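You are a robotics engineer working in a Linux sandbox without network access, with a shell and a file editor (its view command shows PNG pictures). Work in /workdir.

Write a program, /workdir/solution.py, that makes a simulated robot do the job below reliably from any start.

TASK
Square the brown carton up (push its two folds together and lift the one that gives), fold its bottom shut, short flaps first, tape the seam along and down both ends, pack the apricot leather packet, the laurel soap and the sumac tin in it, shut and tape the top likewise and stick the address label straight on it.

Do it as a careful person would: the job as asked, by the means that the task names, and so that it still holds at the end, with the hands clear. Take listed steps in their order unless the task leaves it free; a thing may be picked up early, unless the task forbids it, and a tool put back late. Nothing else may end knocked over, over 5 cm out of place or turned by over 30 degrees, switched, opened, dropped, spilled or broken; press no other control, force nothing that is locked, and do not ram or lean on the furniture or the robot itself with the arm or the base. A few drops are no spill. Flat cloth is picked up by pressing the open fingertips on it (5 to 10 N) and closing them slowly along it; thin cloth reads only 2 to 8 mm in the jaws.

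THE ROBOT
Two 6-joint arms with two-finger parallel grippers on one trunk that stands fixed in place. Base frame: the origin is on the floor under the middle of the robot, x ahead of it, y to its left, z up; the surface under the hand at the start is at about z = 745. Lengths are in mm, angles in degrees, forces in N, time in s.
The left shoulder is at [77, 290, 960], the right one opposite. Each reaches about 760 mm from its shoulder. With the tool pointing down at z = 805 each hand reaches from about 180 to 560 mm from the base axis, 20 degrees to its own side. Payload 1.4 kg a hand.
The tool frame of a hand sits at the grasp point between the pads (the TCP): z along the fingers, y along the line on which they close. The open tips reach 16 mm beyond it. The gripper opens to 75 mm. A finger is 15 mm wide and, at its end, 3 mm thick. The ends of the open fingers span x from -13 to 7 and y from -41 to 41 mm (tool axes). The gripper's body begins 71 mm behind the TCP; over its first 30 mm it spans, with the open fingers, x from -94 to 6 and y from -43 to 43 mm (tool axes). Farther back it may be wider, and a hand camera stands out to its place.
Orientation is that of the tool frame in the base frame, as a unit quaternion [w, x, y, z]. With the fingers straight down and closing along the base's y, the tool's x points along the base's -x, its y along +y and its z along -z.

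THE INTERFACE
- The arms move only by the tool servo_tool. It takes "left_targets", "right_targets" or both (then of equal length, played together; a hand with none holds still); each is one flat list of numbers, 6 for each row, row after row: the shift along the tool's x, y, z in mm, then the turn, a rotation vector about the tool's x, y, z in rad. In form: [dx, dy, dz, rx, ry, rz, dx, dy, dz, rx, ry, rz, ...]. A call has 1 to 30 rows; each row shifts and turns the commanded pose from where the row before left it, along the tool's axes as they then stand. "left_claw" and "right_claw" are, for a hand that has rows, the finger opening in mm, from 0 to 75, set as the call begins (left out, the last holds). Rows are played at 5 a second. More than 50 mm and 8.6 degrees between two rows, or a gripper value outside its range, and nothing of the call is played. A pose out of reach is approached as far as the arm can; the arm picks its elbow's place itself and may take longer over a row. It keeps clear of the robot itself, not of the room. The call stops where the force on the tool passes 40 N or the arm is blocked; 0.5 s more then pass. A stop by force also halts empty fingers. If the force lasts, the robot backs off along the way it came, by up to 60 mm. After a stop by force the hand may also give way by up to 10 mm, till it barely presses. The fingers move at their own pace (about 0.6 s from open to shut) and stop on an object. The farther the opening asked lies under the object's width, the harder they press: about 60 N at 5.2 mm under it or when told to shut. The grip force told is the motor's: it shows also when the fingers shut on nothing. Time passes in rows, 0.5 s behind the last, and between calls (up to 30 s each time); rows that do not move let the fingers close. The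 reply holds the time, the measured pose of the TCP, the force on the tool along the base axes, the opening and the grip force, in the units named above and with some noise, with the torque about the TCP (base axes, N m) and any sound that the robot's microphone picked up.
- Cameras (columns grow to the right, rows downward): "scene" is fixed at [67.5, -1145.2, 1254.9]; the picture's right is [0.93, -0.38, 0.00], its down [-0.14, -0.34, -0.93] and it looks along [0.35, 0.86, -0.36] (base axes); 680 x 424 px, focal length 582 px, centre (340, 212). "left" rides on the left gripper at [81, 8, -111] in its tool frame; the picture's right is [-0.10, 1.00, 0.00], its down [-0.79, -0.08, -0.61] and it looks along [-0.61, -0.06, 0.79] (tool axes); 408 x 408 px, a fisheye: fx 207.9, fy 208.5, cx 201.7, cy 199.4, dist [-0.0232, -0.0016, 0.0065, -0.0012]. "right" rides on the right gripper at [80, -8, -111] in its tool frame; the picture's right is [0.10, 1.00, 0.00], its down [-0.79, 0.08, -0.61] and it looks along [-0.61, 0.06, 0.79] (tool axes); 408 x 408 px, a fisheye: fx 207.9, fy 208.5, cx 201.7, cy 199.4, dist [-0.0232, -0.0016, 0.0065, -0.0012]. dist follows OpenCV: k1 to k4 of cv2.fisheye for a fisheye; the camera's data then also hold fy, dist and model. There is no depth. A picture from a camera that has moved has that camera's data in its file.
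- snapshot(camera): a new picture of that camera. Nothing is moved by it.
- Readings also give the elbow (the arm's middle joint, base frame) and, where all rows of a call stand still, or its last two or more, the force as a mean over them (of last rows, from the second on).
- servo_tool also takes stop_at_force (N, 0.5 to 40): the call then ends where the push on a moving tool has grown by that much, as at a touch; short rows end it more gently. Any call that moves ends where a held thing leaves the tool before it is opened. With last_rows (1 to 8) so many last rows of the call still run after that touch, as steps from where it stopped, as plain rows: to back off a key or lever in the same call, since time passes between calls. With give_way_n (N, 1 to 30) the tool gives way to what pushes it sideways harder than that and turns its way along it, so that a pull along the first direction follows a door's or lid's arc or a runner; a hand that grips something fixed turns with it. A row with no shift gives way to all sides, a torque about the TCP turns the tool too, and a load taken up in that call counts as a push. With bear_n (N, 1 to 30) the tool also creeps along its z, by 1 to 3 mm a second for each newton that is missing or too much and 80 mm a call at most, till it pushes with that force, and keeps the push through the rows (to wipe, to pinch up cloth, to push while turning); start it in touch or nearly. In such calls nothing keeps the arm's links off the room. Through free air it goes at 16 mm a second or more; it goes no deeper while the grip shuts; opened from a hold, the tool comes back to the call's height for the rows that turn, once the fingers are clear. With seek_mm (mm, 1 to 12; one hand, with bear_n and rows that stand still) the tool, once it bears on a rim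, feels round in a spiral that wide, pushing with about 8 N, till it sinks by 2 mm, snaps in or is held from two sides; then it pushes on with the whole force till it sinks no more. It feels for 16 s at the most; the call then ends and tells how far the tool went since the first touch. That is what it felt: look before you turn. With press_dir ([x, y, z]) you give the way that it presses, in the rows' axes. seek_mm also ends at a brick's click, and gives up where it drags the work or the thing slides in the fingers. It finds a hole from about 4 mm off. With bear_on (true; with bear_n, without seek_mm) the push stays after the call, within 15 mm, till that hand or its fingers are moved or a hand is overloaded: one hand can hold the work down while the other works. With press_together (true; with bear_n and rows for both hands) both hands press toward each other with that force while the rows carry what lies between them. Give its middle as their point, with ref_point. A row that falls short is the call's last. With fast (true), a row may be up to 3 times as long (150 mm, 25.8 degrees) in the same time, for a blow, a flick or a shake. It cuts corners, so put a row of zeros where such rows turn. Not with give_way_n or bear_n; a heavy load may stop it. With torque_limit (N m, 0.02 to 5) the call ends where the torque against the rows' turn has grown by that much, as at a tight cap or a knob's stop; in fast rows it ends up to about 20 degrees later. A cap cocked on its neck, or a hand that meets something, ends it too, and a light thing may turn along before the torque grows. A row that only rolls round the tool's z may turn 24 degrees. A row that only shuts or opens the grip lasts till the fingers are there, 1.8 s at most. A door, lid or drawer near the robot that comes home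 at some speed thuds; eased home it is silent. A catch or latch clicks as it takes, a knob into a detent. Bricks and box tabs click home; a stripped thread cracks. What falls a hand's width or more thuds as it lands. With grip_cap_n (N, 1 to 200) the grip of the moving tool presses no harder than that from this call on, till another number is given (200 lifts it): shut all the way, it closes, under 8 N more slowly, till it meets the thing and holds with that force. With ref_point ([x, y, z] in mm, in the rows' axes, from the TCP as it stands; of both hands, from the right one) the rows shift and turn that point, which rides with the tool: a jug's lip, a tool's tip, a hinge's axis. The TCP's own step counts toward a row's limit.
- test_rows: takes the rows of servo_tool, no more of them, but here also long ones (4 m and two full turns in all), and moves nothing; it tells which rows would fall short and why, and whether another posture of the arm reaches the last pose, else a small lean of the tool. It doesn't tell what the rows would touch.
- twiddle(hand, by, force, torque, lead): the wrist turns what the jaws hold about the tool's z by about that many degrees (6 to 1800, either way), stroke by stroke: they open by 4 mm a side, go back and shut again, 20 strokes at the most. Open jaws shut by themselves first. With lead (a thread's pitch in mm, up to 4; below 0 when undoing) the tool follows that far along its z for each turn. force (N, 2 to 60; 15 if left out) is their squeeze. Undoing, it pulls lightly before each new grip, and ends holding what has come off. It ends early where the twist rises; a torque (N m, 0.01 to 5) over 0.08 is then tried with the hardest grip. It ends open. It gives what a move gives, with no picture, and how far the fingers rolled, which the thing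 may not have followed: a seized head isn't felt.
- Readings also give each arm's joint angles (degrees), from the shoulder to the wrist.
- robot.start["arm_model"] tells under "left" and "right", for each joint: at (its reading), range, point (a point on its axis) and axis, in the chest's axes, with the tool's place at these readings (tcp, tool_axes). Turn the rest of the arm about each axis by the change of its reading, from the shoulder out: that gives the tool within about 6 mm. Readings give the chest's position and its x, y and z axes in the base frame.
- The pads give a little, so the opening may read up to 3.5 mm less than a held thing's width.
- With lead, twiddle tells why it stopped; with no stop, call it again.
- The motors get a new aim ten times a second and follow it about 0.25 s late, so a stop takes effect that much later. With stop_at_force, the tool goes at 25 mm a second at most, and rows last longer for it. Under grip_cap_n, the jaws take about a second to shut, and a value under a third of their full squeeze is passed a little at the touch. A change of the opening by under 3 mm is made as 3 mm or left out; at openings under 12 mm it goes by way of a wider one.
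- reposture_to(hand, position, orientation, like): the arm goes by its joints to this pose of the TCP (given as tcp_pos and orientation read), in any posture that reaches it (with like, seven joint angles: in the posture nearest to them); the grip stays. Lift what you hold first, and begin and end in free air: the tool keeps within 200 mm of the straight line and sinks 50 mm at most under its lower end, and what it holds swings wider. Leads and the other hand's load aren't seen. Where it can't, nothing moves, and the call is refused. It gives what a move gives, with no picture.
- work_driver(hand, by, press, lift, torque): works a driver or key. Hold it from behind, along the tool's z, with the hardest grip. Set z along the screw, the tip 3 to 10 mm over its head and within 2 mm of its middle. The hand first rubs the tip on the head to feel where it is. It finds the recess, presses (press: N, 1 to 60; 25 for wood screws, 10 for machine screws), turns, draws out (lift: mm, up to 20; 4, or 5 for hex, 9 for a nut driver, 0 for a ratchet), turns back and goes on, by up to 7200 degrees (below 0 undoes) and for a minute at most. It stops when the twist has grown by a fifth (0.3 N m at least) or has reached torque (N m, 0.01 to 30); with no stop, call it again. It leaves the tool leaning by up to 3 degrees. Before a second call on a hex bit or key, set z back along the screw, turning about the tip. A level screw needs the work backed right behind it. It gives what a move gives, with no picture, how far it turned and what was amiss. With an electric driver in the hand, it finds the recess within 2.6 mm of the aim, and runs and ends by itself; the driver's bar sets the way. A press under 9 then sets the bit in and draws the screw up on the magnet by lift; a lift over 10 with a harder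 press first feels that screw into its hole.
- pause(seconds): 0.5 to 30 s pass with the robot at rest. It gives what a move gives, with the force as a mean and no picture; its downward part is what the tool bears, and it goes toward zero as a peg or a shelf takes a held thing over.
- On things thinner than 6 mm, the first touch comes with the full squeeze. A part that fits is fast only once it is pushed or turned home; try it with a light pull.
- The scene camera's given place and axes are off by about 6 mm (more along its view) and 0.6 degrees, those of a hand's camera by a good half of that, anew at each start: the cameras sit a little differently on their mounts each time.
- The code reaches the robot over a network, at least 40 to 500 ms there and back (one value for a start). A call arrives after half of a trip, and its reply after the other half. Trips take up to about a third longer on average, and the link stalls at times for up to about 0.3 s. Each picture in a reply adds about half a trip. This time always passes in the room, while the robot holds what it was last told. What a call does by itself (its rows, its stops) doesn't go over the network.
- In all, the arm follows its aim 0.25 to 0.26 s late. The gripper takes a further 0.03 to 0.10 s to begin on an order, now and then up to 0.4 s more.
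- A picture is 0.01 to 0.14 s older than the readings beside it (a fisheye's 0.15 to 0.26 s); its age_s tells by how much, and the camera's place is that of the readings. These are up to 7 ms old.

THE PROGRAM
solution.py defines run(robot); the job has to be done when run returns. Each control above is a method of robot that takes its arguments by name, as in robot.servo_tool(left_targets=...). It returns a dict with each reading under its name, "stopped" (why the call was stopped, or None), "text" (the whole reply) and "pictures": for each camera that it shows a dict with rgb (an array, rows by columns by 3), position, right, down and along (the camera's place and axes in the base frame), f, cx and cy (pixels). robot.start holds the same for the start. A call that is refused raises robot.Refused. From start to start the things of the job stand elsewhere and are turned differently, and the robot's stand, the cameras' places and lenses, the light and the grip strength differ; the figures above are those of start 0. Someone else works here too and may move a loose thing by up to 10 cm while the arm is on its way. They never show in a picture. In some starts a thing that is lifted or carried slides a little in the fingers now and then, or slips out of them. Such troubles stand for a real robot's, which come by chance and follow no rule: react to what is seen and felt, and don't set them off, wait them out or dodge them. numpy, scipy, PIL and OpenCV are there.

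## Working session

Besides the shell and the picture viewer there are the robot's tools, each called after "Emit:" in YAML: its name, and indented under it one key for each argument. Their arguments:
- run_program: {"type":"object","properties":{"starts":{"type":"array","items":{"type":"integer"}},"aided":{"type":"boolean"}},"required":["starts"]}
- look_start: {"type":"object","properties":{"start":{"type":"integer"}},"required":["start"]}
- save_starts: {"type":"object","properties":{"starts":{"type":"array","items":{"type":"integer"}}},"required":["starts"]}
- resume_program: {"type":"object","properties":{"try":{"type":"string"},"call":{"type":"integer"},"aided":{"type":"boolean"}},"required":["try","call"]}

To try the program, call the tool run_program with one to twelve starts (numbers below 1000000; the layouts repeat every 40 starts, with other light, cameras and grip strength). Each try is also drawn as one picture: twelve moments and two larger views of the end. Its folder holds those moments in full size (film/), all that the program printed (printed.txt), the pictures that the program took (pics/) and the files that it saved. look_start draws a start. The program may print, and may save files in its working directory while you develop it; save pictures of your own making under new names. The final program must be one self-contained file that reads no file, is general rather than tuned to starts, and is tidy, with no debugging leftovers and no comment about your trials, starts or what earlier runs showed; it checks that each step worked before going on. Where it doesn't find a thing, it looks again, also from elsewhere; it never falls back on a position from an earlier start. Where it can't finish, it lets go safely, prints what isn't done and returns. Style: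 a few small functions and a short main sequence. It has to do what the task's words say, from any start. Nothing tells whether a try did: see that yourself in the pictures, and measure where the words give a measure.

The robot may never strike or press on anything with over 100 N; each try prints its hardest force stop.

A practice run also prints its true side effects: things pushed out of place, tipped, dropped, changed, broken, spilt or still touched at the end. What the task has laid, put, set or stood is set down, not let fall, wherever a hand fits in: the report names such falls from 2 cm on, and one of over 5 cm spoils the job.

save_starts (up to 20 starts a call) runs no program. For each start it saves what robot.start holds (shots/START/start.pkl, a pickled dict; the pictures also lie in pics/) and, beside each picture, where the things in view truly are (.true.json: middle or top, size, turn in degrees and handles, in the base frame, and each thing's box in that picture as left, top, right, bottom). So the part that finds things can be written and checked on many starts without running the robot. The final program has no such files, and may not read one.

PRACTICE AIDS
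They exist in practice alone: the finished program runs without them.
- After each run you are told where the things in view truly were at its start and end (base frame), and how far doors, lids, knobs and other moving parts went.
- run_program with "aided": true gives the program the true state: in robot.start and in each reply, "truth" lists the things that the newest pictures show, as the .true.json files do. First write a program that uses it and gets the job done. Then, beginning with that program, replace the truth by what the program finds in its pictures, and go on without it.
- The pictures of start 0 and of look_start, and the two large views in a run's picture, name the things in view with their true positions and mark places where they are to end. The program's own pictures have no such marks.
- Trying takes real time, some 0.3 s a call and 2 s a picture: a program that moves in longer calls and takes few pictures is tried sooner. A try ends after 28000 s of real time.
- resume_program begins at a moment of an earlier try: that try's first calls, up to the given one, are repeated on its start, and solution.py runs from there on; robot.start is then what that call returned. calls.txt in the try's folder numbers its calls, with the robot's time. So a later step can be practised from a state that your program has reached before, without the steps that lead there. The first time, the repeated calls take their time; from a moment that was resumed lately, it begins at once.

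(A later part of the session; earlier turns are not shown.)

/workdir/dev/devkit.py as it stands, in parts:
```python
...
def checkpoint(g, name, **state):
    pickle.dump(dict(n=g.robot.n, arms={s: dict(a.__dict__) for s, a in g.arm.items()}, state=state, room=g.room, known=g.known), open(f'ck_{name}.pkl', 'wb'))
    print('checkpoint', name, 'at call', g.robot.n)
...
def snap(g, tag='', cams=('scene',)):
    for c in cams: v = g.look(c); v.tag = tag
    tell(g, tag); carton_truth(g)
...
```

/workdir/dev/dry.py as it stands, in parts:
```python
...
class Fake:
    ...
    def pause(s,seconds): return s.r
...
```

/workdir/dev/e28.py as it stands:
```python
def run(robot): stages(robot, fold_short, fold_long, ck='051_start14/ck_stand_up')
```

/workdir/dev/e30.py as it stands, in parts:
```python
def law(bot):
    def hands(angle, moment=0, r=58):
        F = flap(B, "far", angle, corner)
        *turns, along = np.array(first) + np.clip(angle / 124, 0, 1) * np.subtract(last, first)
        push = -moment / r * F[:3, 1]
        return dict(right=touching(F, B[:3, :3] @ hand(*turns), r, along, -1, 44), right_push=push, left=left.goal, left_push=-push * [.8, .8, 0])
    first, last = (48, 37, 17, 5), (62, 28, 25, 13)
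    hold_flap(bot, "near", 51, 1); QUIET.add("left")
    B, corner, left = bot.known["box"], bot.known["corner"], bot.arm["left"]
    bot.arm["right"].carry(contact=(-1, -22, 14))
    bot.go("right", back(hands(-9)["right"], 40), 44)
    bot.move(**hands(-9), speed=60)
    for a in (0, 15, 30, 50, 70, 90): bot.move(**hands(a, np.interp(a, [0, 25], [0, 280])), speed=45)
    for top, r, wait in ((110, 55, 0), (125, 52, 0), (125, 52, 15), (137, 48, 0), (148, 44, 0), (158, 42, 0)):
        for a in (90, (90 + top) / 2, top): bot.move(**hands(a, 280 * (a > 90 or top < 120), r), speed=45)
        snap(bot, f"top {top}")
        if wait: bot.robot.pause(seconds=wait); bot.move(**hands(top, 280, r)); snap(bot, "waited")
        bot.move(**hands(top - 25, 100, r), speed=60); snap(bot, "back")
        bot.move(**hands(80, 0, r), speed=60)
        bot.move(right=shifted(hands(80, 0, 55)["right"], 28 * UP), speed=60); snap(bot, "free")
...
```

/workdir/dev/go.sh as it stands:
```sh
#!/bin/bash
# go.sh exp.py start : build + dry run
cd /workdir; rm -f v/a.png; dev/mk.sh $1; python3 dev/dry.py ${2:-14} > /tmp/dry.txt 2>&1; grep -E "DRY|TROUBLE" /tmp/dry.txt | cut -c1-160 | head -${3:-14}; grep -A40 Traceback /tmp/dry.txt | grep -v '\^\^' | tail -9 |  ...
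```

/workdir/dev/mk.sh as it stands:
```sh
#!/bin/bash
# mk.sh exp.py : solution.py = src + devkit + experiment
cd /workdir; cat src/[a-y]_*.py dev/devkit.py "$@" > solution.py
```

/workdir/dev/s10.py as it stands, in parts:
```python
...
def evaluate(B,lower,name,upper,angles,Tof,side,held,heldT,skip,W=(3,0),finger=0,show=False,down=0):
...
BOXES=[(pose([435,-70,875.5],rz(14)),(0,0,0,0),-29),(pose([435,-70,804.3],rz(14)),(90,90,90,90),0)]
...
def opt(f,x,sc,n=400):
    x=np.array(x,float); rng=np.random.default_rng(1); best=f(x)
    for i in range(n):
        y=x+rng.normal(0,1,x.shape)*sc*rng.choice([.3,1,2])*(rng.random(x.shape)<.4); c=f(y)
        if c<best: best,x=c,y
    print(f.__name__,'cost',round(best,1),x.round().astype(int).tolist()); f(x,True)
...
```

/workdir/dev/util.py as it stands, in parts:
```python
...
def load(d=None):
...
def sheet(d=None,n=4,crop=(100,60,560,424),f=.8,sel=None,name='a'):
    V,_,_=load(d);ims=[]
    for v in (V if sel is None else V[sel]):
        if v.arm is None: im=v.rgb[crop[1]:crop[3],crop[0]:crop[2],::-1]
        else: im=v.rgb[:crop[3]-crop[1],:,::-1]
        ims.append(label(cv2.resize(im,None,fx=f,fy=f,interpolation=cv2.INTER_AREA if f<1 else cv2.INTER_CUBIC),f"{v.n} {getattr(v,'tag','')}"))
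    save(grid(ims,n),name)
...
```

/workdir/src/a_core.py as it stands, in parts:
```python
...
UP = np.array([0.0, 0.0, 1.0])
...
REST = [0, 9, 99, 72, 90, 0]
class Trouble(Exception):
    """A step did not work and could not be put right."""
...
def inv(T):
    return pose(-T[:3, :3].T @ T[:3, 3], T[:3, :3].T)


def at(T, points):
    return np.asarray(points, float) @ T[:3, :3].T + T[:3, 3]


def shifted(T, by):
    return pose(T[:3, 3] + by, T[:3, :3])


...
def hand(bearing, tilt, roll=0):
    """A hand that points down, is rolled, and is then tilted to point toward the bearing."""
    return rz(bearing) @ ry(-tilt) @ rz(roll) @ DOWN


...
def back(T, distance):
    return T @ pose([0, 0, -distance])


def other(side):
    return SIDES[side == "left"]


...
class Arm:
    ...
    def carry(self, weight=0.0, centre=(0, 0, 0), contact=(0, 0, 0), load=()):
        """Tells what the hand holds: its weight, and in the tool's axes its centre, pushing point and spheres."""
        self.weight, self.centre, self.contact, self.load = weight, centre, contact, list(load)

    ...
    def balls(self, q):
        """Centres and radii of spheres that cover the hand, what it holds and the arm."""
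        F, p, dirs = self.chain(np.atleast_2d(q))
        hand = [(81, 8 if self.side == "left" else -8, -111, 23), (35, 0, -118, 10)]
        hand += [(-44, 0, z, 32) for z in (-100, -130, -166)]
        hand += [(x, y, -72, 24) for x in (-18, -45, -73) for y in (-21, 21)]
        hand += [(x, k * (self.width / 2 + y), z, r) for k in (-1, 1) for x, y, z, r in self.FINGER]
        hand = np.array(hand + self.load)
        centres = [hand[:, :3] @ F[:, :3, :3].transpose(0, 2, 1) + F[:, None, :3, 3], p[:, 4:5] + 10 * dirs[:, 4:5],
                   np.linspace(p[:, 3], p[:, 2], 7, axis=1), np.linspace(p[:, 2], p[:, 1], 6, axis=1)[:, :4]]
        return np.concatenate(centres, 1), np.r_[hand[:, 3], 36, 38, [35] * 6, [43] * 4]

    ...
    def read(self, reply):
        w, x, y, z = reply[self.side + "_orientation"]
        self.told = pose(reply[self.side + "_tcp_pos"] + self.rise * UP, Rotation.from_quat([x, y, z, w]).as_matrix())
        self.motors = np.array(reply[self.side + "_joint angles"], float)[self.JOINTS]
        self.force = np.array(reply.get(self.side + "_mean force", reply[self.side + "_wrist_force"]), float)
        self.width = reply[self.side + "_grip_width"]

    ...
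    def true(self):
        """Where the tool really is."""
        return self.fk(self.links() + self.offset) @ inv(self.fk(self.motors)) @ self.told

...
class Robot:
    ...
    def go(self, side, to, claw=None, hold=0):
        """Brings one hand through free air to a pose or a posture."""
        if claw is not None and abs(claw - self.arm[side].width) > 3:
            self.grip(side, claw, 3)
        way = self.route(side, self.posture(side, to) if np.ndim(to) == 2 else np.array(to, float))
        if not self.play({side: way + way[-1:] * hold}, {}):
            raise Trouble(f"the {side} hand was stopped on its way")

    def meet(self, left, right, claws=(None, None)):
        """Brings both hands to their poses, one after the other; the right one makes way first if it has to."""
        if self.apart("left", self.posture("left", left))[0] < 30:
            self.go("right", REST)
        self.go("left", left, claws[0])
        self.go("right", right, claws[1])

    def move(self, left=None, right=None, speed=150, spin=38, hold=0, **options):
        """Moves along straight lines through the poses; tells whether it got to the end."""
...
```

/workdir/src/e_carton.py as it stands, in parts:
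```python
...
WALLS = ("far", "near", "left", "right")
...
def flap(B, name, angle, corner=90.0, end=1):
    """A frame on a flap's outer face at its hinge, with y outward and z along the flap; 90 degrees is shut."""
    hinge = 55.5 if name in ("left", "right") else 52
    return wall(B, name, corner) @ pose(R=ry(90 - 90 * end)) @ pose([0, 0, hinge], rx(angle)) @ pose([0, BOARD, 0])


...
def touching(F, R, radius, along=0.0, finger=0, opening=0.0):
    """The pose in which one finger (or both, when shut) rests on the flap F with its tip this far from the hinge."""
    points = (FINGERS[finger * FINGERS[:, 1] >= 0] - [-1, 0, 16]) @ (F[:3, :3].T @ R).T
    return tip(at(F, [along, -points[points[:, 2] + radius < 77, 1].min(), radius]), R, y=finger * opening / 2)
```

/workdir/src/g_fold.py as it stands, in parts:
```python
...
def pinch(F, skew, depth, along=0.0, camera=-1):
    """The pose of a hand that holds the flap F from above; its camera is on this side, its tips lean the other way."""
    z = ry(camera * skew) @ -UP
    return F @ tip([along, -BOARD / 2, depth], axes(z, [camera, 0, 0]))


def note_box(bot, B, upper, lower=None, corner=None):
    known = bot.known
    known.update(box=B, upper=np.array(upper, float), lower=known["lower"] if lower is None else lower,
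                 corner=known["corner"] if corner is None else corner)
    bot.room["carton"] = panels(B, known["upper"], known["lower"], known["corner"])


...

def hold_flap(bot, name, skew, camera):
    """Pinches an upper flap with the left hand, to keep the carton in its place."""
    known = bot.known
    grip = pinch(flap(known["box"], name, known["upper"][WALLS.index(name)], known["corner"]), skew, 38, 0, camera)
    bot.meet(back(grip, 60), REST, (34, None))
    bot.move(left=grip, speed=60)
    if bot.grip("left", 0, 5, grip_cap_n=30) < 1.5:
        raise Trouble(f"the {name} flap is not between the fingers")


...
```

Emit:
resume_program:
  try: "051_start14"
  call: 121
  aided: true

```text
start 14: the program ran to its end; ended at 376 s after 71 calls; force stops 0; side effects: parcel left bottom is still touched; picture: runs/054_start14/film.png
truly, at the start (base frame, mm): apricot leather packet middle [402.0, 390.0, 760.0], turned -170.0 degrees; brown carton inside top [446.0, -24.0, 823.0], turned -90.0 degrees; laurel soap middle [360.0, -362.0, 766.0], turned -90.0 degrees; sumac tin middle [460.0, -366.0, 763.0], turned -94.0 degrees; address label middle [427.0, 255.0, 825.0], turned -170.0 degrees; brown carton back bottom flap middle [402.0, -174.0, 756.0], turned to 0.0 degrees (shut 90.0, open 0.0); brown carton right bottom flap middle [406.0, -209.0, 749.0], turned to -0.0 degrees (shut 90.0, open 0.0); brown carton left bottom flap middle [406.0, 11.0, 753.0], turned to 0.0 degrees (shut 90.0, open 0.0); label feeder middle [433.0, 222.0, 787.0], turned -170.0 degrees; brown carton front bottom flap middle [402.0, -24.0, 747.0], turned to 0.0 degrees (shut 90.0, open 0.0); brown carton back wall middle [496.0, -173.0, 756.0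], turned to 178.0 degrees (shut 90.0, open 0.0); brown carton right wall middle [496.0, -209.0, 749.0], turned to 2.0 degrees (shut 90.0, open 0.0); brown carton left wall middle [495.0, 12.0, 753.0], turned to 2.0 degrees (shut 90.0, open 0.0); label tray middle [420.0, 297.0, 751.0], turned -170.0 degrees; brown carton back top flap middle [590.0, -173.0, 756.0], turned to 0.0 degrees (shut 90.0, open 0.0); brown carton right top flap middle [586.0, -208.0, 749.0], turned to -0.0 degrees (shut 90.0, open 0.0)
truly, at the end (base frame, mm): brown carton middle [466.0, -144.0, 876.0], turned 14.0 degrees; apricot leather packet middle [402.0, 391.0, 760.0], turned -169.0 degrees; brown carton inside top [448.0, -69.0, 926.0], turned 14.0 degrees; laurel soap middle [360.0, -362.0, 766.0], turned -90.0 degrees; sumac tin middle [460.0, -366.0, 763.0], turned -94.0 degrees; address label middle [427.0, 255.0, 825.0], turned -169.0 degrees; brown carton left bottom flap middle [342.0, -95.0, 966.0], turned to 2.1 degrees (shut 90.0, open 0.0); brown carton right bottom flap middle [520.0, -50.0, 931.0], turned to 86.4 degrees (shut 90.0, open 0.0); brown carton front bottom flap middle [466.0, -143.0, 970.0], turned to 1.5 degrees (shut 90.0, open 0.0); brown carton left wall middle [340.0, -96.0, 876.0], turned to 89.0 degrees (shut 90.0, open 0.0); brown carton back bottom flap middle [427.0, 24.0, 965.0], turned to -29.5 degrees (shut 90.0, open 0.0); brown carton back wall middle [431.0, 6.0, 876.0], turned to 91.0 degrees (shut 90.0, open 0.0); brown carton right wall middle [557.0, -41.0, 876.0], turned to 89.0 degrees (shut 90.0, open 0.0); brown carton left top flap middle [340.0, -96.0, 787.0], turned to 0.0 degrees (shut 90.0, open 0.0); brown carton right top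 flap middle [557.0, -42.0, 787.0], turned to 0.0 degrees (shut 90.0, open 0.0); brown carton front top flap middle [466.0, -143.0, 783.0], turned to 0.5 degrees (shut 90.0, open 0.0)
truly, parts that move: brown carton back bottom flap turns from 90 (shut) to 0 (open) degrees: 0 at the start, -29.6 to 0 on the way, -29.5 at the end; brown carton right bottom flap turns from 90 (shut) to 0 (open) degrees: -0 at the start, -0 to 150.6 on the way, 86.4 at the end; brown carton left bottom flap turns from 90 (shut) to 0 (open) degrees: 0 at the start, 0 to 3.9 on the way, 2.1 at the end; brown carton front bottom flap turns from 90 (shut) to 0 (open) degrees: 0 at the start, 0 to 1.5 on the way, 1.5 at the end; brown carton back wall turns from 90 (shut) to 0 (open) degrees: 178 at the start, 90.4 to 178 on the way, 91 at the end; brown carton right wall turns from 90 (shut) to 0 (open) degrees: 2 at the start, 2 to 89.6 on the way, 89 at the end; brown carton left wall turns from 90 (shut) to 0 (open) degrees: 2 at the start, 2 to 89.6 on the way, 89 at the end; brown carton back top flap turns from 90 (shut) to 0 (open) degrees: 0 at the start, -0.5 to 0 on the way, -0.2 at the end
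139 top 110 r [491. -64. 913.] e[-1.  2. -6.] a1 P[ 0.8 -0.6 -2.9] w44
      soap[ 360 -362  766]y-90t0 B93 Bb-30 Bt-0 C[ 456 -144  876]y15t90 Fb0 Ft1 L87 Lb3 R87 Rb115 Rt0 acket[402 391 760]y-169t0 c tin[ 460 -366  763]y-94t0 label[427 255 825]y-169t0
141 back r [488. -63. 938.] e[-3.  1. -6.] a1 P[ 0.1 -0.3 -1.2] w44
     C[ 457 -144  876]y15t90 Rb88
144 free r [492. -63. 977.] e[-0.  1.  1.] a1 P[-0.1 -0.4  0.1] w44
     Lt0 Rb60
148 top 125 r [504. -61. 907.] e[ 5.  5. -1.] a1 P[ 2.3 -0.  -3.6] w44
     B92 C[ 457 -144  876]y14t90 L88 R88 Rb129
150 back r [494. -64. 929.] e[ 1.  1. -1.] a1 P[ 0.4 -0.1 -2.3] w44
     Rb98
153 free r [492. -64. 975.] e[-0. -0. -1.] a0 P[ 0.1 -0.1 -0.1] w44
     B93 C[ 457 -144  876]y15t90 L87 R87 Rb70
157 top 125 r [500. -63. 906.] e[ 1.  2. -2.] a0 P[ 2.2 -0.1 -3. ] w44
     B92 C[ 459 -144  876]y14t90 L88 R88 Rb126
160 waited r [500. -63. 906.] e[ 2.  2. -2.] a0 P[ 2.2  0.  -3.1] w44
     Rb127
162 back r [493. -64. 927.] e[ 0.  1. -2.] a1 P[ 0.6  0.1 -2.3] w44
     Rb100
165 free r [492. -65. 974.] e[ 0. -1. -2.] a0 P[ 0.3  0.3 -0.6] w44
     Rb76
169 top 137 r [510. -63. 906.] e[3. 1. 4.] a1 P[ 4.5  1.2 -5.2] w44
     C[ 461 -144  877]y14t90 Fb1 Ft2 Lb2 Rb132
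171 back r [502. -64. 921.] e[3. 0. 1.] a1 P[ 0.3 -0.1 -1.9] w44
     C[ 461 -144  876]y14t90 Lb3 Rb109
174 free r [491. -64. 975.] e[-1. -0. -1.] a0 P[-0.2 -0.3  0.4] w44
     C[ 461 -144  877]y14t90 Ft1 Rb78
178 top 148 r [519. -62. 905.] e[3. 0. 6.] a1 P[ 5.9  1.8 -5. ] w44
     B91 C[ 464 -144  877]y14t90 L89 Lb2 R89 Rb141
180 back r [509. -63. 917.] e[5. 1. 3.] a1 P[ 0.7  0.1 -2.2] w44
     C[ 464 -144  876]y14t90 Fb2 Rb117
183 free r [494. -64. 975.] e[ 2.  0. -1.] a0 P[ 0.5  0.3 -0.9] w44
     C[ 463 -144  876]y14t90 Rb82
187 top 158 r [530. -61. 905.] e[ 7. -0.  9.] a2 P[ 6.1  1.9 -4.1] w44
     B90 C[ 468 -144  876]y14t90 L90 Lb1 R90 Rb151
189 back r [517. -63. 914.] e[8. 1. 5.] a2 P[ 0.6  0.2 -1.8] w44
     Rb125
192 free r [491. -65. 976.] e[-1. -1. -1.] a0 P[ 0.2  0.2 -0.4] w44
     B91 C[ 466 -144  876]y14t90 Ft0 L89 Lb2 R89 Rb86
checkpoint law at call 192
192  r [491. -65. 976.] e[-1. -1. -1.] a0 P[ 0.2  0.2 -0.4] w44
```

```bash
cd /workdir
python3 - <<'EOF'
s=open('dev/e30.py').read()
a=s.index('    for top, r, wait'); b=s.index('def run')
s=s[:a]+'''    for top, r, wait in ((128, 50, 1), (128, 50, 1), (128, 50, 2), (128, 50, 4)):
        for a in (90, (90 + top) / 2, top): bot.move(**hands(a, 280 * (a > 90), r), speed=45)
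        for _ in range(wait): bot.robot.pause(seconds=29)
        bot.move(**hands(top, 280, r)); snap(bot, "waited")
        bot.move(**hands(80, 0, r), speed=60)
        bot.move(right=shifted(hands(80, 0, 55)["right"], 28 * UP), speed=60); snap(bot, "free")
    for _ in range(3): bot.robot.pause(seconds=29); snap(bot, "later")
'''+s[b:]
open('dev/e30.py','w').write(s)
EOF
dev/go.sh dev/e30.py 14 20
```

```text
built
```

Emit:
resume_program:
  try: "051_start14"
  call: 121
  aided: true

```text
start 14: the program ran to its end; ended at 665 s after 60 calls; force stops 0; side effects: parcel left bottom is still touched; picture: runs/055_start14/film.png
truly, at the start (base frame, mm): apricot leather packet middle [402.0, 390.0, 760.0], turned -170.0 degrees; brown carton inside top [446.0, -24.0, 823.0], turned -90.0 degrees; laurel soap middle [360.0, -362.0, 766.0], turned -90.0 degrees; sumac tin middle [460.0, -366.0, 763.0], turned -94.0 degrees; address label middle [427.0, 255.0, 825.0], turned -170.0 degrees; brown carton back bottom flap middle [402.0, -174.0, 756.0], turned to 0.0 degrees (shut 90.0, open 0.0); brown carton right bottom flap middle [406.0, -209.0, 749.0], turned to -0.0 degrees (shut 90.0, open 0.0); brown carton left bottom flap middle [406.0, 11.0, 753.0], turned to 0.0 degrees (shut 90.0, open 0.0); label feeder middle [433.0, 222.0, 787.0], turned -170.0 degrees; brown carton front bottom flap middle [402.0, -24.0, 747.0], turned to 0.0 degrees (shut 90.0, open 0.0); brown carton back wall middle [496.0, -173.0, 756.0], turned to 178.0 degrees (shut 90.0, open 0.0); brown carton right wall middle [496.0, -209.0, 749.0], turned to 2.0 degrees (shut 90.0, open 0.0); brown carton left wall middle [495.0, 12.0, 753.0], turned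 to 2.0 degrees (shut 90.0, open 0.0); label tray middle [420.0, 297.0, 751.0], turned -170.0 degrees; brown carton back top flap middle [590.0, -173.0, 756.0], turned to 0.0 degrees (shut 90.0, open 0.0); brown carton right top flap middle [586.0, -208.0, 749.0], turned to -0.0 degrees (shut 90.0, open 0.0)
truly, at the end (base frame, mm): brown carton middle [462.0, -145.0, 876.0], turned 14.0 degrees; apricot leather packet middle [402.0, 391.0, 760.0], turned -169.0 degrees; brown carton inside top [442.0, -70.0, 926.0], turned 14.0 degrees; laurel soap middle [360.0, -362.0, 766.0], turned -90.0 degrees; sumac tin middle [460.0, -366.0, 763.0], turned -94.0 degrees; address label middle [427.0, 255.0, 825.0], turned -169.0 degrees; brown carton left bottom flap middle [339.0, -97.0, 966.0], turned to 2.7 degrees (shut 90.0, open 0.0); brown carton right bottom flap middle [517.0, -50.0, 936.0], turned to 77.6 degrees (shut 90.0, open 0.0); brown carton front bottom flap middle [461.0, -144.0, 970.0], turned to 0.8 degrees (shut 90.0, open 0.0); brown carton left wall middle [337.0, -97.0, 876.0], turned to 87.7 degrees (shut 90.0, open 0.0); brown carton back bottom flap middle [424.0, 24.0, 965.0], turned to -29.5 degrees (shut 90.0, open 0.0); brown carton right wall middle [553.0, -42.0, 876.0], turned to 87.7 degrees (shut 90.0, open 0.0); brown carton back wall middle [429.0, 6.0, 876.0], turned to 92.3 degrees (shut 90.0, open 0.0); brown carton left top flap middle [337.0, -97.0, 787.0], turned to 0.0 degrees (shut 90.0, open 0.0); brown carton right top flap middle [554.0, -42.0, 787.0], turned to 0.0 degrees (shut 90.0, open 0.0); brown carton back top flap middle [429.0, 6.0, 783.0], turned to -0.2 degrees (shut 90.0, open 0.0)
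truly, parts that move: brown carton back bottom flap turns from 90 (shut) to 0 (open) degrees: 0 at the start, -29.6 to 0 on the way, -29.5 at the end; brown carton right bottom flap turns from 90 (shut) to 0 (open) degrees: -0 at the start, -0 to 128.6 on the way, 77.6 at the end; brown carton left bottom flap turns from 90 (shut) to 0 (open) degrees: 0 at the start, 0 to 4.1 on the way, 2.7 at the end; brown carton front bottom flap turns from 90 (shut) to 0 (open) degrees: 0 at the start, 0 to 0.8 on the way, 0.8 at the end; brown carton back wall turns from 90 (shut) to 0 (open) degrees: 178 at the start, 92.1 to 178 on the way, 92.3 at the end; brown carton right wall turns from 90 (shut) to 0 (open) degrees: 2 at the start, 2 to 87.9 on the way, 87.7 at the end; brown carton left wall turns from 90 (shut) to 0 (open) degrees: 2 at the start, 2 to 87.9 on the way, 87.7 at the end; brown carton back top flap turns from 90 (shut) to 0 (open) degrees: 0 at the start, -0.3 to 0.4 on the way, -0.2 at the end
141 waited r [514. -59. 937.] e[13.  6. 30.] a5 P[  5.6   2.4 -10.7] w44
      soap[ 360 -362  766]y-90t0 B93 Bb-30 Bt0 C[ 461 -142  878]y16t90 Fb0 Ft1 L87 Lb2 R87 Rb86 Rt0 acket[402 391 760]y-169t0 c tin[ 460 -366  763]y-94t0 label[427 255 825]y-169t0
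144 free r [494. -64. 976.] e[ 2. -0. -0.] a0 P[-0.2 -0.  -0.1] w44
     C[ 457 -143  876]y15t90 Lb3 Lt0 Rb51
150 waited r [513. -58. 914.] e[11.  6.  7.] a3 P[ 2.8  0.4 -5.4] w44
     C[ 459 -143  876]y15t90 Ft2 Rb129
153 free r [492. -64. 976.] e[-0.  0.  0.] a0 P[ 0.2 -0.  -0.3] w44
     C[ 460 -143  876]y15t90 Ft1 Rb78
160 waited r [504. -63. 905.] e[ 2.  2. -2.] a0 P[ 2.7  0.2 -3.2] w44
     B92 C[ 461 -143  876]y15t90 L88 Lb2 R88 Rb129
163 free r [492. -63. 976.] e[ 0.  1. -0.] a0 P[ 0.1 -0.1 -0.1] w44
     B93 C[ 461 -144  876]y15t90 L87 Lb3 R87 Rb78
172 waited r [504. -62. 906.] e[ 3.  2. -1.] a0 P[ 2.8  0.4 -3.6] w44
     B92 C[ 461 -144  876]y14t90 Fb1 L88 Lb2 R88 Rb128
175 free r [492. -63. 974.] e[-1.  1. -2.] a0 P[ 0.  -0.1  0.1] w44
     C[ 462 -145  877]y14t90 Lb3 Rb78
177 later r [492. -63. 974.] e[-1.  1. -2.] a0 P[ 0.  -0.1  0.1] w44
     C[ 462 -145  876]y14t90
179 later r [492. -63. 974.] e[-1.  1. -2.] a0 P[ 0.  -0.1  0.1] w44
181 later r [492. -63. 974.] e[-1.  1. -2.] a0 P[ 0.  -0.1  0.1] w44
checkpoint law at call 181
181  r [492. -63. 974.] e[-1.  1. -2.] a0 P[ 0.  -0.1  0.1] w44
```

```bash
cd /workdir
sed -i 's/-111, 23), (35, 0, -118, 10)\]/-111, 23), (20, 0, -118, 10), (45, 0, -116, 10)]/' src/a_core.py
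cd dev; cat > s11.py <<'EOF'
from s10 import *
def sq(B,name,x,W):
    return lambda a: touching(flap(B,name,a),B[:3,:3]@hand(0,np.interp(a,[0,80,155],x[:3])),58,x[3],0,W)
AN=(-8,20,45,70,95,125,158)
def far(x,show=False):
    return sum(evaluate(B,lo,'far',[0,0,b,0],AN,sq(B,'far',x,20),'right','near',pinch(flap(B,'near',0),x[4],38,x[5],1),(5,1),(3,20),0,show) for B,lo,b in BOXES)+abs(x[3])*.1+abs(x[5])*.1
def near(x,show=False):
    return sum(evaluate(B,lo,'near',[95,0,b,0],AN,sq(B,'near',x,20),'right','left',pinch(flap(B,'left',b),x[4],38,x[5]),(6,2),(3,20),0,show) for B,lo,b in BOXES)-x[3]*.15+abs(x[5])*.05+abs(x[0]-50)*.1
if sys.argv[1]=='far': opt(far,[42,25,25,10,51,0],[5,5,5,6,5,6],300)
else: opt(near,[50,25,15,10,28,0],[5,5,5,6,5,6],300)
EOF
(timeout 500 python3 s11.py far > /tmp/far.txt 2>&1 &) ; timeout 500 python3 s11.py near; sleep 3; cat /tmp/far.txt
```

```text
near cost -26.1 [50, 48, 43, -6, 12, 0]
    [(57, 33), (56, 104, 42), (46, 97, 46), (36, 82, 47), (28, 80, 47), (24, 76, 46), (24, 82, 43), (24, 76, 43)]
    [(53, 14), (23, 35, 28), (36, 25, 32), (36, 25, 35), (28, 30, 36), (24, 31, 36), (24, 28, 34), (24, 25, 35)]
far cost -8.2 [46, 17, 18, 14, 47, 23]
    [(30, 40), (31, 74, 17), (38, 32, 19), (35, 22, 16), (27, 25, 12), (18, 35, 14), (16, 42, 16), (16, 47, 15)]
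    [(2, 46), (31, 80, 24), (38, 30, 27), (35, 22, 25), (27, 24, 21), (18, 34, 22), (16, 42, 23), (16, 53, 21)]
```

```bash
cd /workdir; python3 - <<'EOF'
s=open('src/g_fold.py').read()
s=s[:s.index('def hold_flap')]
s+='''def hold_flap(bot, name, skew, camera, along=0):
    """Pinches an upper flap with the left hand, to keep the carton in its place."""
    B, upper, corner = (bot.known[key] for key in ("box", "upper", "corner"))
    grip = pinch(flap(B, name, upper[WALLS.index(name)], corner), skew, 36, along, camera)
    bot.meet(back(grip, 60), REST, (34, None))
    bot.move(left=grip, speed=60)
    if bot.grip("left", 0, 5) < 1.5:
        raise Trouble(f"the {name} flap is not between the fingers")


def let_go(bot, side, width=34, away=60):
    bot.move(**{side: bot.arm[side].goal, side + "_push": 0 * UP})
    bot.grip(side, width)
    bot.move(**{side: back(bot.arm[side].goal, away)})
    bot.arm[side].carry()


def error(arm):
    """How far the point where the hand pushes lies from where it is meant to be."""
    return at(arm.true(), arm.contact) - at(arm.goal, arm.contact)


def bend(bot, side, name, to, bearings, tilts, along=0, bear=0):
    """Pushes a flap inward against the other hand, which holds the carton; gives the poses for letting it back."""
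    def touch(angle):
        R = B[:3, :3] @ hand(*(np.interp(angle, [0, to / 2, to], values) for values in (bearings, tilts)))
        return touching(flap(B, name, angle, corner), R, 58, along, opening=20)

    def press(angle, aside=0):
        """Tells by how many degrees the flap lags."""
        F = flap(B, name, angle, corner)
        push = -np.interp(angle - upper[k], [0, 22], [0, 4.8 if k < 2 else 7]) * F[:3, 1] + aside * F[:3, 0]
        push -= more * F[:3, 1] + np.interp(angle, [0, 15, 60], [0, 1.2, 0]) * F[:3, 2]
        holder.contact = at(inv(holder.goal), at(touch(angle), pusher.contact))
        if not bot.move(**{side: touch(angle), side + "_push": push, other(side): holder.goal,
                           other(side) + "_push": -push * [0.8, 0.8, 0] - bear * UP}, speed=45):
            raise Trouble(f"the {name} flap does not fold")
        lag = (error(pusher) - error(holder) * [1, 1, 0]) @ F[:3, 1]
        snap(bot, f"{name} {angle:.0f} lag {lag:.0f}")
        return lag

    B, corner, upper = (bot.known[key] for key in ("box", "corner", "upper"))
    pusher, holder, k, more = bot.arm[side], bot.arm[other(side)], WALLS.index(name), 0
    pusher.carry(contact=(-1, 0, 14))
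    bot.go(side, back(touch(upper[k] - 9), 40), 20)
    bot.move(**{side: touch(upper[k] - 9)}, speed=60)
    for angle in np.linspace(upper[k], to, int((to - upper[k]) / 17) + 2):
        lag = press(angle)
        for aside in (2.5, -2.5, 4, -4):
            if k < 2 and 98 < angle < 125 and lag > 10:
                lag = press(angle, aside)
    for _ in range(3):
        if k < 2 and abs(lag) > 2:
            more += 0.2 * lag
            lag = press(to)
    bot.robot.pause(seconds=25)
    upper[k] = 0.6 * to
    note_box(bot, B, upper)
    return [touch(angle) for angle in np.linspace(to, 0.6 * to - 15, 5)]


def fold_short(bot):
    """Folds the short flaps in so far that they spring back to level."""
    for held, skew, camera, place, name, tilts, along in (("near", 47, 1, 10, "far", (46, 18, 18), 14),
                                                          ("left", 20, -1, 0, "near", (50, 30, 12), 8)):
        hold_flap(bot, held, skew, camera, place)
        way = bend(bot, "right", name, 155, (0, 0, 0), tilts, along)
        bot.move(right=way[1], right_push=0 * UP, left=bot.arm["left"].goal, left_push=0 * UP, speed=60)
        bot.move(right=way[2:] + [shifted(way[-1], 70 * UP)], speed=80)
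        snap(bot, "free")
        if held == "near":
            let_go(bot, "left")
            checkpoint(bot, "far")
'''
open('src/g_fold.py','w').write(s)
EOF
echo "def run(robot): stages(robot, fold_short, ck='051_start14/ck_stand_up')" > dev/e28.py; dev/go.sh dev/e28.py 14 20
```

```text
DRY: call 132 arms body-cam 11 [337. -72. 981.] [ 528.  -43. 1015.]
DRY: call 133 arms body-cam 3 [337. -72. 981.] [ 515.  -45. 1008.]
DRY: call 134 arms body-cam -1 [337. -72. 981.] [503. -48. 998.]
DRY: call 135 arms body-cam 1 [337. -72. 981.] [497. -53. 983.]
DRY: call 136 arms body-cam 5 [337. -72. 981.] [492. -53. 972.]
DRY: call 136 arms fing-cam 8 [337. -72. 981.] [490. -52. 963.]
DRY: call 137 arms fing-cam 9 [337. -72. 981.] [492. -52. 955.]
TROUBLE the right hand cannot reach [ 485.  -69. 1006.]
built
```

```bash
cd /workdir/dev; cat > s11.py <<'EOF'
from s10 import *
def gen(B,name,x,W):
    def T(a):
        p=[np.interp(a,[0,78,155],x[k:12:4]) for k in range(4)]
        return touching(flap(B,name,a),B[:3,:3]@hand(*p[:3]),58,x[3],0,W)
    return T
AN=(-8,20,40,60,80,100,125,158)
def far(x,show=False):
    x=x.copy(); x[[2,6,10]]*=ROLL
    return sum(evaluate(B,lo,'far',[0,3,b,0],AN,gen(B,'far',x,0),'right','near',pinch(flap(B,'near',3),x[12],42,x[13],1),(5,1),(3,0),0,show) for B,lo,b in BOXES)+abs(x[3])*.1+abs(x[13])*.1+np.abs(np.diff(x[:12].reshape(3,4)[:,:3],axis=0)).sum()*.04
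ROLL=int(sys.argv[1])
opt(far,[25,46,10,10, 25,22,10,0, 5,18,0,0, 50,10],[8,5,8,5]*3+[5,6],800)
EOF
(timeout 550 python3 s11.py 1 > /tmp/far.txt 2>&1 &) ; timeout 550 python3 s11.py 0; sleep 5; cat /tmp/far.txt
```

```text
far cost -21.6 [6, 50, 48, 8, 12, 18, 1, 25, -1, 17, -18, -3, 43, 19]
    [(30, 35), (22, 55, 21), (24, 33, 22), (27, 29, 20), (29, 30, 16), (26, 34, 12), (21, 36, 15), (22, 36, 15), (22, 29, 13)]
    [(12, 41), (22, 57, 27), (24, 31, 30), (27, 28, 28), (29, 30, 25), (26, 34, 21), (21, 36, 23), (22, 38, 22), (22, 43, 20)]
far cost -22.2 [-2, 43, 21, 1, 14, 17, 2, 23, -7, 19, 1, -11, 47, 13]
    [(24, 38), (23, 41, 9), (32, 37, 14), (34, 30, 14), (33, 31, 12), (27, 36, 10), (24, 31, 14), (26, 29, 16), (25, 28, 14)]
    [(11, 44), (23, 48, 19), (32, 36, 24), (34, 29, 23), (33, 30, 21), (27, 34, 19), (24, 31, 22), (26, 29, 22), (25, 33, 20)]
```

```bash
cd /workdir; python3 - <<'EOF'
s=open('src/g_fold.py').read()
s=s.replace('skew, 36, along, camera)','skew, 41, along, camera)')
s=s.replace('''    for held, skew, camera, place, name, tilts, along in (("near", 47, 1, 10, "far", (46, 18, 18), 14),
                                                          ("left", 20, -1, 0, "near", (50, 30, 12), 8)):
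        hold_flap(bot, held, skew, camera, place)
        way = bend(bot, "right", name, 155, (0, 0, 0), tilts, along)''','''    for held, name, bearings, tilts in ((("near", 44, 1, 18), "far", (4, 13, 0), (50, 19, 18)),
                                        (("left", 20, -1, 0), "near", (0, 0, 0), (50, 30, 12))):
        hold_flap(bot, *held)
        way = bend(bot, "right", name, 155, bearings, tilts, 9)''')
s=s.replace('[shifted(way[-1], 70 * UP)]','[shifted(way[-1], 25 * UP)]').replace('if held == "near"','if name == "far"')
s=s.replace('along, opening=20)','along)').replace('40), 20)','40), 0)')
open('src/g_fold.py','w').write(s)
EOF
dev/go.sh dev/e28.py 14 20
```

```text
DRY: call 146 short right [ 438.3  -48.8 1086.9] [34.5 39.4 25.8 85.5 93.   2.6] 13
built
```

Emit:
resume_program:
  try: "051_start14"
  call: 121
  aided: true

```text
start 14: the program ran to its end; ended at 425 s after 81 calls; force stops 0; side effects: parcel left bottom is still touched; parcel back bottom is still touched; picture: runs/056_start14/film.png
truly, at the start (base frame, mm): apricot leather packet middle [402.0, 390.0, 760.0], turned -170.0 degrees; brown carton inside top [446.0, -24.0, 823.0], turned -90.0 degrees; laurel soap middle [360.0, -362.0, 766.0], turned -90.0 degrees; sumac tin middle [460.0, -366.0, 763.0], turned -94.0 degrees; address label middle [427.0, 255.0, 825.0], turned -170.0 degrees; brown carton back bottom flap middle [402.0, -174.0, 756.0], turned to 0.0 degrees (shut 90.0, open 0.0); brown carton right bottom flap middle [406.0, -209.0, 749.0], turned to -0.0 degrees (shut 90.0, open 0.0); brown carton left bottom flap middle [406.0, 11.0, 753.0], turned to 0.0 degrees (shut 90.0, open 0.0); label feeder middle [433.0, 222.0, 787.0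], turned -170.0 degrees; brown carton front bottom flap middle [402.0, -24.0, 747.0], turned to 0.0 degrees (shut 90.0, open 0.0); brown carton back wall middle [496.0, -173.0, 756.0], turned to 178.0 degrees (shut 90.0, open 0.0); brown carton right wall middle [496.0, -209.0, 749.0], turned to 2.0 degrees (shut 90.0, open 0.0); brown carton left wall middle [495.0, 12.0, 753.0], turned to 2.0 degrees (shut 90.0, open 0.0); label tray middle [420.0, 297.0, 751.0], turned -170.0 degrees; brown carton back top flap middle [590.0, -173.0, 756.0], turned to 0.0 degrees (shut 90.0, open 0.0); brown carton right top flap middle [586.0, -208.0, 749.0], turned to -0.0 degrees (shut 90.0, open 0.0)
truly, at the end (base frame, mm): brown carton middle [503.0, -116.0, 877.0], turned 21.0 degrees; apricot leather packet middle [402.0, 391.0, 760.0], turned -169.0 degrees; brown carton inside top [476.0, -45.0, 927.0], turned 21.0 degrees; laurel soap middle [360.0, -362.0, 766.0], turned -90.0 degrees; sumac tin middle [460.0, -366.0, 763.0], turned -94.0 degrees; address label middle [427.0, 255.0, 825.0], turned -169.0 degrees; brown carton back bottom flap middle [437.0, 42.0, 967.0], turned to -27.6 degrees (shut 90.0, open 0.0); brown carton left bottom flap middle [382.0, -79.0, 963.0], turned to 24.2 degrees (shut 90.0, open 0.0); brown carton left wall middle [369.0, -85.0, 876.0], turned to 92.4 degrees (shut 90.0, open 0.0); brown carton back wall middle [443.0, 25.0, 877.0], turned to 87.6 degrees (shut 90.0, open 0.0); brown carton front bottom flap middle [503.0, -116.0, 971.0], turned to 0.1 degrees (shut 90.0, open 0.0); brown carton right bottom flap middle [543.0, -21.0, 930.0], turned to 90.2 degrees (shut 90.0, open 0.0); brown carton right wall middle [578.0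, -6.0, 878.0], turned to 92.4 degrees (shut 90.0, open 0.0); brown carton left top flap middle [369.0, -84.0, 787.0], turned to -0.0 degrees (shut 90.0, open 0.0); brown carton back top flap middle [444.0, 25.0, 783.0], turned to 0.0 degrees (shut 90.0, open 0.0); brown carton front top flap middle [504.0, -116.0, 784.0], turned to 0.4 degrees (shut 90.0, open 0.0)
truly, parts that move: brown carton back bottom flap turns from 90 (shut) to 0 (open) degrees: 0 at the start, -29.6 to 0 on the way, -27.6 at the end; brown carton right bottom flap turns from 90 (shut) to 0 (open) degrees: -0 at the start, -0 to 159.5 on the way, 90.2 at the end; brown carton left bottom flap turns from 90 (shut) to 0 (open) degrees: 0 at the start, 0 to 32.5 on the way, 24.2 at the end; brown carton front bottom flap turns from 90 (shut) to 0 (open) degrees: 0 at the start, 0 to 0.1 on the way, 0.1 at the end; brown carton back wall turns from 90 (shut) to 0 (open) degrees: 178 at the start, 87.6 to 178 on the way, 87.6 at the end; brown carton right wall turns from 90 (shut) to 0 (open) degrees: 2 at the start, 2 to 92.4 on the way, 92.4 at the end; brown carton left wall turns from 90 (shut) to 0 (open) degrees: 2 at the start, 2 to 92.4 on the way, 92.4 at the end; brown carton back top flap turns from 90 (shut) to 0 (open) degrees: 0 at the start, -0.3 to 1.3 on the way, 0 at the end
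22
checkpoint far at call 165
174 near 4 lag 4 l [324. -88. 989.] e[ 0.  0. -1.] a0 P[-0.   0.1  0.1] w3 r [320. -90. 982.] e[-4. -1. -8.] a2 P[-0.2 -0.4  1.6] w0
     B92 Bb-28 C[ 461 -136  876]y15t90 L88 R88 Rb90
176 near 21 lag 4 l [343. -86. 987.] e[ 2. -0. -1.] a1 P[-2.7  0.4  0.7] w3 r [335. -91. 975.] e[ -6.  -5. -13.] a3 P[1.4 0.1 1.8] w0
     B88 C[ 477 -131  876]y16t90 L92 Lb11 R92
178 near 38 lag 9 l [365. -80. 979.] e[ 8.  2. -1.] a2 P[-3.6 -0.6  0.1] w3 r [340. -97. 958.] e[-17. -15. -22.] a7 P[3.8 1.4 0.7] w0
     Bt0 C[ 486 -126  876]y18t90 Lb10
180 near 54 lag 8 l [385. -75. 967.] e[14.  5. -2.] a3 P[-3.4 -1.5 -0.6] w3 r [345. -96. 948.] e[-25. -16. -20.] a8 P[ 4.9  1.7 -1.5] w0
     C[ 494 -121  877]y19t90 Lb13
182 near 71 lag 3 l [398. -71. 954.] e[19.  7. -2.] a4 P[-2.8 -1.8 -1.2] w3 r [349. -94. 940.] e[-29. -16. -15.] a8 P[ 5.2  1.8 -4.6] w0
     C[ 499 -117  877]y20t90 Lb19
184 near 88 lag -8 l [404. -69. 939.] e[20.  7. -1.] a5 P[-1.7 -1.7 -1.5] w3 r [348. -95. 931.] e[-35. -18. -10.] a8 P[ 4.7  1.8 -6.6] w0
     C[ 501 -117  877]y21t90 Lb26
186 near 105 lag -9 l [405. -69. 923.] e[21.  8. -2.] a5 P[-0.5 -1.7 -1.9] w3 r [349. -94. 931.] e[-35. -18.   6.] a7 P[  4.7   2.4 -12.9] w0
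     C[ 501 -117  876]y21t90 Lb28
188 near 121 lag -11 l [402. -69. 906.] e[22.  8. -3.] a5 P[ 0.5 -1.2 -1.7] w3 r [349. -93. 931.] e[-31. -16.  22.] a6 P[  4.    2.8 -18.6] w0
     C[ 501 -116  876]y21t90 Lb30
190 near 138 lag -13 l [395. -71. 892.] e[23.  8. -3.] a5 P[ 1.1 -0.1 -0.5] w3 r [349. -93. 931.] e[-22. -14.  36.] a3 P[  2.7   3.1 -23.5] w0
     Bb-27 Lb32
192 near 155 lag -15 l [383. -74. 880.] e[24.  8. -4.] a5 P[ 1.7  0.2 -0.5] w3 r [348. -91. 931.] e[-11. -10.  47.] a2 P[  0.7   3.2 -24.8] w0
194 near 155 lag -13 l [382. -75. 881.] e[23.  7. -3.] a5 P[-0.3 -0.  -0.2] w3 r [348. -92. 931.] e[-11. -10.  47.] a2 P[  3.4   3.8 -24. ] w0
196 near 155 lag -13 l [382. -75. 881.] e[23.  7. -3.] a5 P[-2.1 -0.5 -0.3] w3 r [349. -93. 931.] e[-11. -12.  47.] a2 P[  5.7   4.4 -22.6] w0
     Ft0
198 near 155 lag -13 l [382. -75. 881.] e[23.  7. -3.] a5 P[-4.  -1.  -0.3] w3 r [349. -94. 931.] e[-10. -12.  47.] a2 P[  8.    4.9 -21.2] w0
202 free l [385. -75. 882.] e[25.  7. -2.] a5 P[-1.7 -0.6 -0.5] w3 r [365. -86. 969.] e[-16.  -8.  -5.] a4 P[ 2.5  1.  -0.6] w0
     Bb-28 C[ 503 -116  877]y21t90 Lb24
checkpoint fold_short at call 202
202  l [385. -75. 882.] e[25.  7. -2.] a5 P[-1.7 -0.6 -0.5] w3 r [365. -86. 969.] e[-16.  -8.  -5.] a4 P[ 2.5  1.  -0.6] w0
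```

```bash
cd /workdir
head -30 runs/056_start14/printed.txt | cut -c1-150; cd dev; python3 -c "
from util import *
V,arms,log=load()
for n,name,r in log:
    if 168<=n<=179 and name=='servo_tool':
        s=r['sent']['right']; print(n, np.array(r['right_tcp_pos']), s[:3,3], np.array(r['right_joint angles']), r['right_wrist_force'])
sheet(n=3,crop=(200,60,440,260),f=1.7,sel=slice(-14,-8))"
```

```text
130 far -1 lag 0 l [578. -42. 986.] e[ 0.  3. -3.] a1 P[ 0.4 -0.3 -0.3] w3 r [579. -45. 989.] e[ 1. -1. -0.] a0 P[0.2 0.1 0. ] w0
      soap[ 360 -362  766]y-90t0 B93 Bb-30 Bt-0 C[ 463 -138  876]y15t90 Fb0 L87 Lb3 Lt0 R87 Rb-0 Rt0 acket[402 391 760]y-169t0 c tin[ 460 -366  763]y-
132 far 15 lag -7 l [550. -46. 990.] e[ 1.  5. -4.] a1 P[ 2.4  0.1 -0.1] w3 r [545. -50. 987.] e[-3.  0. -6.] a1 P[-2.8 -0.7 -1.3] w0
     C[ 460 -139  877]y16t90 Rb19
134 far 30 lag -11 l [523. -54. 983.] e[-2.  2. -5.] a1 P[ 3.6  0.2 -0.3] w3 r [516. -57. 978.] e[ -8.  -2. -10.] a3 P[-3.3 -1.  -1.5] w0
     B94 C[ 456 -141  877]y15t90 L86 Lb4 R86 Rb37
136 far 46 lag -1 l [507. -58. 975.] e[-2.  1. -5.] a1 P[ 3.   0.2 -0.4] w3 r [512. -56. 974.] e[ 3.  2. -5.] a0 P[-3.3 -0.9 -3.3] w0
     C[ 454 -141  876]y16t90 Rb41
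138 far 61 lag -0 l [495. -61. 962.] e[-3.  0. -5.] a1 P[ 2.5  0.1 -0.5] w3 r [499. -61. 965.] e[ 1.  0. -2.] a0 P[-3.2 -0.7 -2.6] w0
     Ft0 Rb60
140 far 77 lag -7 l [487. -63. 948.] e[-3. -1. -4.] a1 P[ 1.6 -0.1 -0.5] w3 r [488. -65. 944.] e[-2. -3. -8.] a1 P[-1.8 -0.3 -1.6] w0
     B95 L85 R85 Rb81
142 far 93 lag 8 l [483. -64. 930.] e[-3. -1. -5.] a1 P[ 0.5 -0.2 -0.4] w3 r [487. -64. 943.] e[ 1. -1.  9.] a1 P[ 0.8  0.7 -7.3] w0
     B94 C[ 455 -141  876]y16t90 L86 R86 Rb82
144 far 108 lag 22 l [483. -65. 913.] e[-5. -3. -4.] a1 P[ 0.2 -0.6 -1.3] w3 r [489. -66. 942.] e[ 0. -4. 25.] a1 P[  4.4   2.3 -13.4] w0
146 far 108 lag -9 l [483. -59. 911.] e[-5.  3. -7.] a2 P[-0.7  1.2 -0.1] w3 r [493. -73. 910.] e[  4. -10.  -8.] a2 P[ 1.  -0.9 -3.3] w0
     B92 C[ 456 -142  876]y15t90 Ft1 L88 Lb5 R88 Rb116
148 far 124 lag -9 l [486. -62. 897.] e[-7. -1. -7.] a1 P[-0.6 -0.9 -1. ] w3 r [496. -66. 899.] e[ 2. -5. -5.] a1 P[ 1.7  1.  -2.3] w0
     B93 Bt1 C[ 456 -141  877]y16t90 L87 Lb4 R87 Rb130
150 far 139 lag -14 l [494. -60. 885.] e[-8. -1. -7.] a2 P[-1.6 -0.8 -0.6] w3 r [508. -62. 887.] e[ 6. -2. -6.] a1 P[ 2.7  1.  -2.5] w0
     C[ 456 -140  877]y16t90 Rb151
152 far 155 lag -12 l [502. -57. 877.] e[-7.  1. -8.] a2 P[-2.5 -0.9 -0.2] w3 r [516. -59. 884.] e[ 6. -1. -1.] a1 P[ 3.1  0.8 -1.1] w0
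     C[ 457 -139  876]y16t90 Rb160
154 far 155 lag -6 l [506. -57. 880.] e[-4.  1. -4.] a1 P[-0.7 -0.8 -0.9] w3 r [512. -59. 882.] e[ 2. -1. -2.] a0 P[ 1.5  0.5 -0.1] w0
     C[ 459 -139  876]y16t90 Rb154
156 far 155 lag -2 l [507. -58. 880.] e[-2.  1. -5.] a1 P[-0.3 -0.4 -0.4] w3 r [510. -60. 884.] e[ 1. -2.  0.] a0 P[ 1.2  0.6 -1.3] w0
     C[ 460 -139  877]y16t90 Lb3 Rb151
158 far 155 lag -0 l [508. -56. 880.] e[-2.  2. -4.] a1 P[-0.4 -0.2  0. ] w3 r [509. -61. 884.] e[-1. -2. -0.] a1 P[ 1.3  0.6 -1.6] w0
     Rb148
162 free l [509. -56. 881.] e[-0.  2. -4.] a1 P[ 0.1 -0.1 -0.1] w3 r [491. -63. 973.] e[ 1. -1. -2.] a0 P[-0.7 -0.2  1.6] w0
168 [ 345.4 -290.9  965.5] [ 340.7 -291.1  968.3] [ 0.2  9.3  0.  97.4 69.9 87.8  2.7] [3.0, 0.5, 2.7]
169 [ 344.  -290.9  964.9] [ 340.7 -291.1  968.3] [ 0.2  9.3  0.  97.6 69.9 87.9  2.7] [0.5, 0.5, 0.4]
170 [ 344.  -290.9  964.9] [ 340.7 -291.1  968.3] [ 0.2  9.3  0.  97.6 69.9 87.9  2.7] [0.5, 0.0, 0.6]
171 [ 275.6  -85.8 1027.6] [ 274.7  -83.2 1032. ] [ 55.8 -25.2   0.  125.   34.7 118.3  32.4] [0.8, 5.0, 3.6]
172 [ 306.8  -77.  1004.2] [ 306.5  -76.7 1006.7] [ 51.  -19.6   0.  127.5  24.6 115.   28.3] [-0.2, 1.4, 2.1]
173 [313.  -75.9 998.9] [ 315.6  -75.5 1008.6] [ 49.3 -17.    0.  125.5  25.9 112.6  27.2] [-3.2, -4.1, -3.4]
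175 [330.8 -76.  993.1] [ 341.9  -71.3 1008.1] [ 45.3 -10.8   0.  119.7  29.6 108.7  25.9] [-4.2, -2.2, -0.5]
177 [338.8 -80.5 976.3] [359.9 -68.7 997.7] [ 42.4  -4.4   0.  114.4  35.3 105.2  24.8] [-6.6, -2.6, -3.2]
179 [346.1 -79.5 966. ] [370.9 -67.5 981.4] [ 40.1   1.1   0.  109.4  39.5 101.5  23.5] [-11.7, -5.9, -1.5]
```

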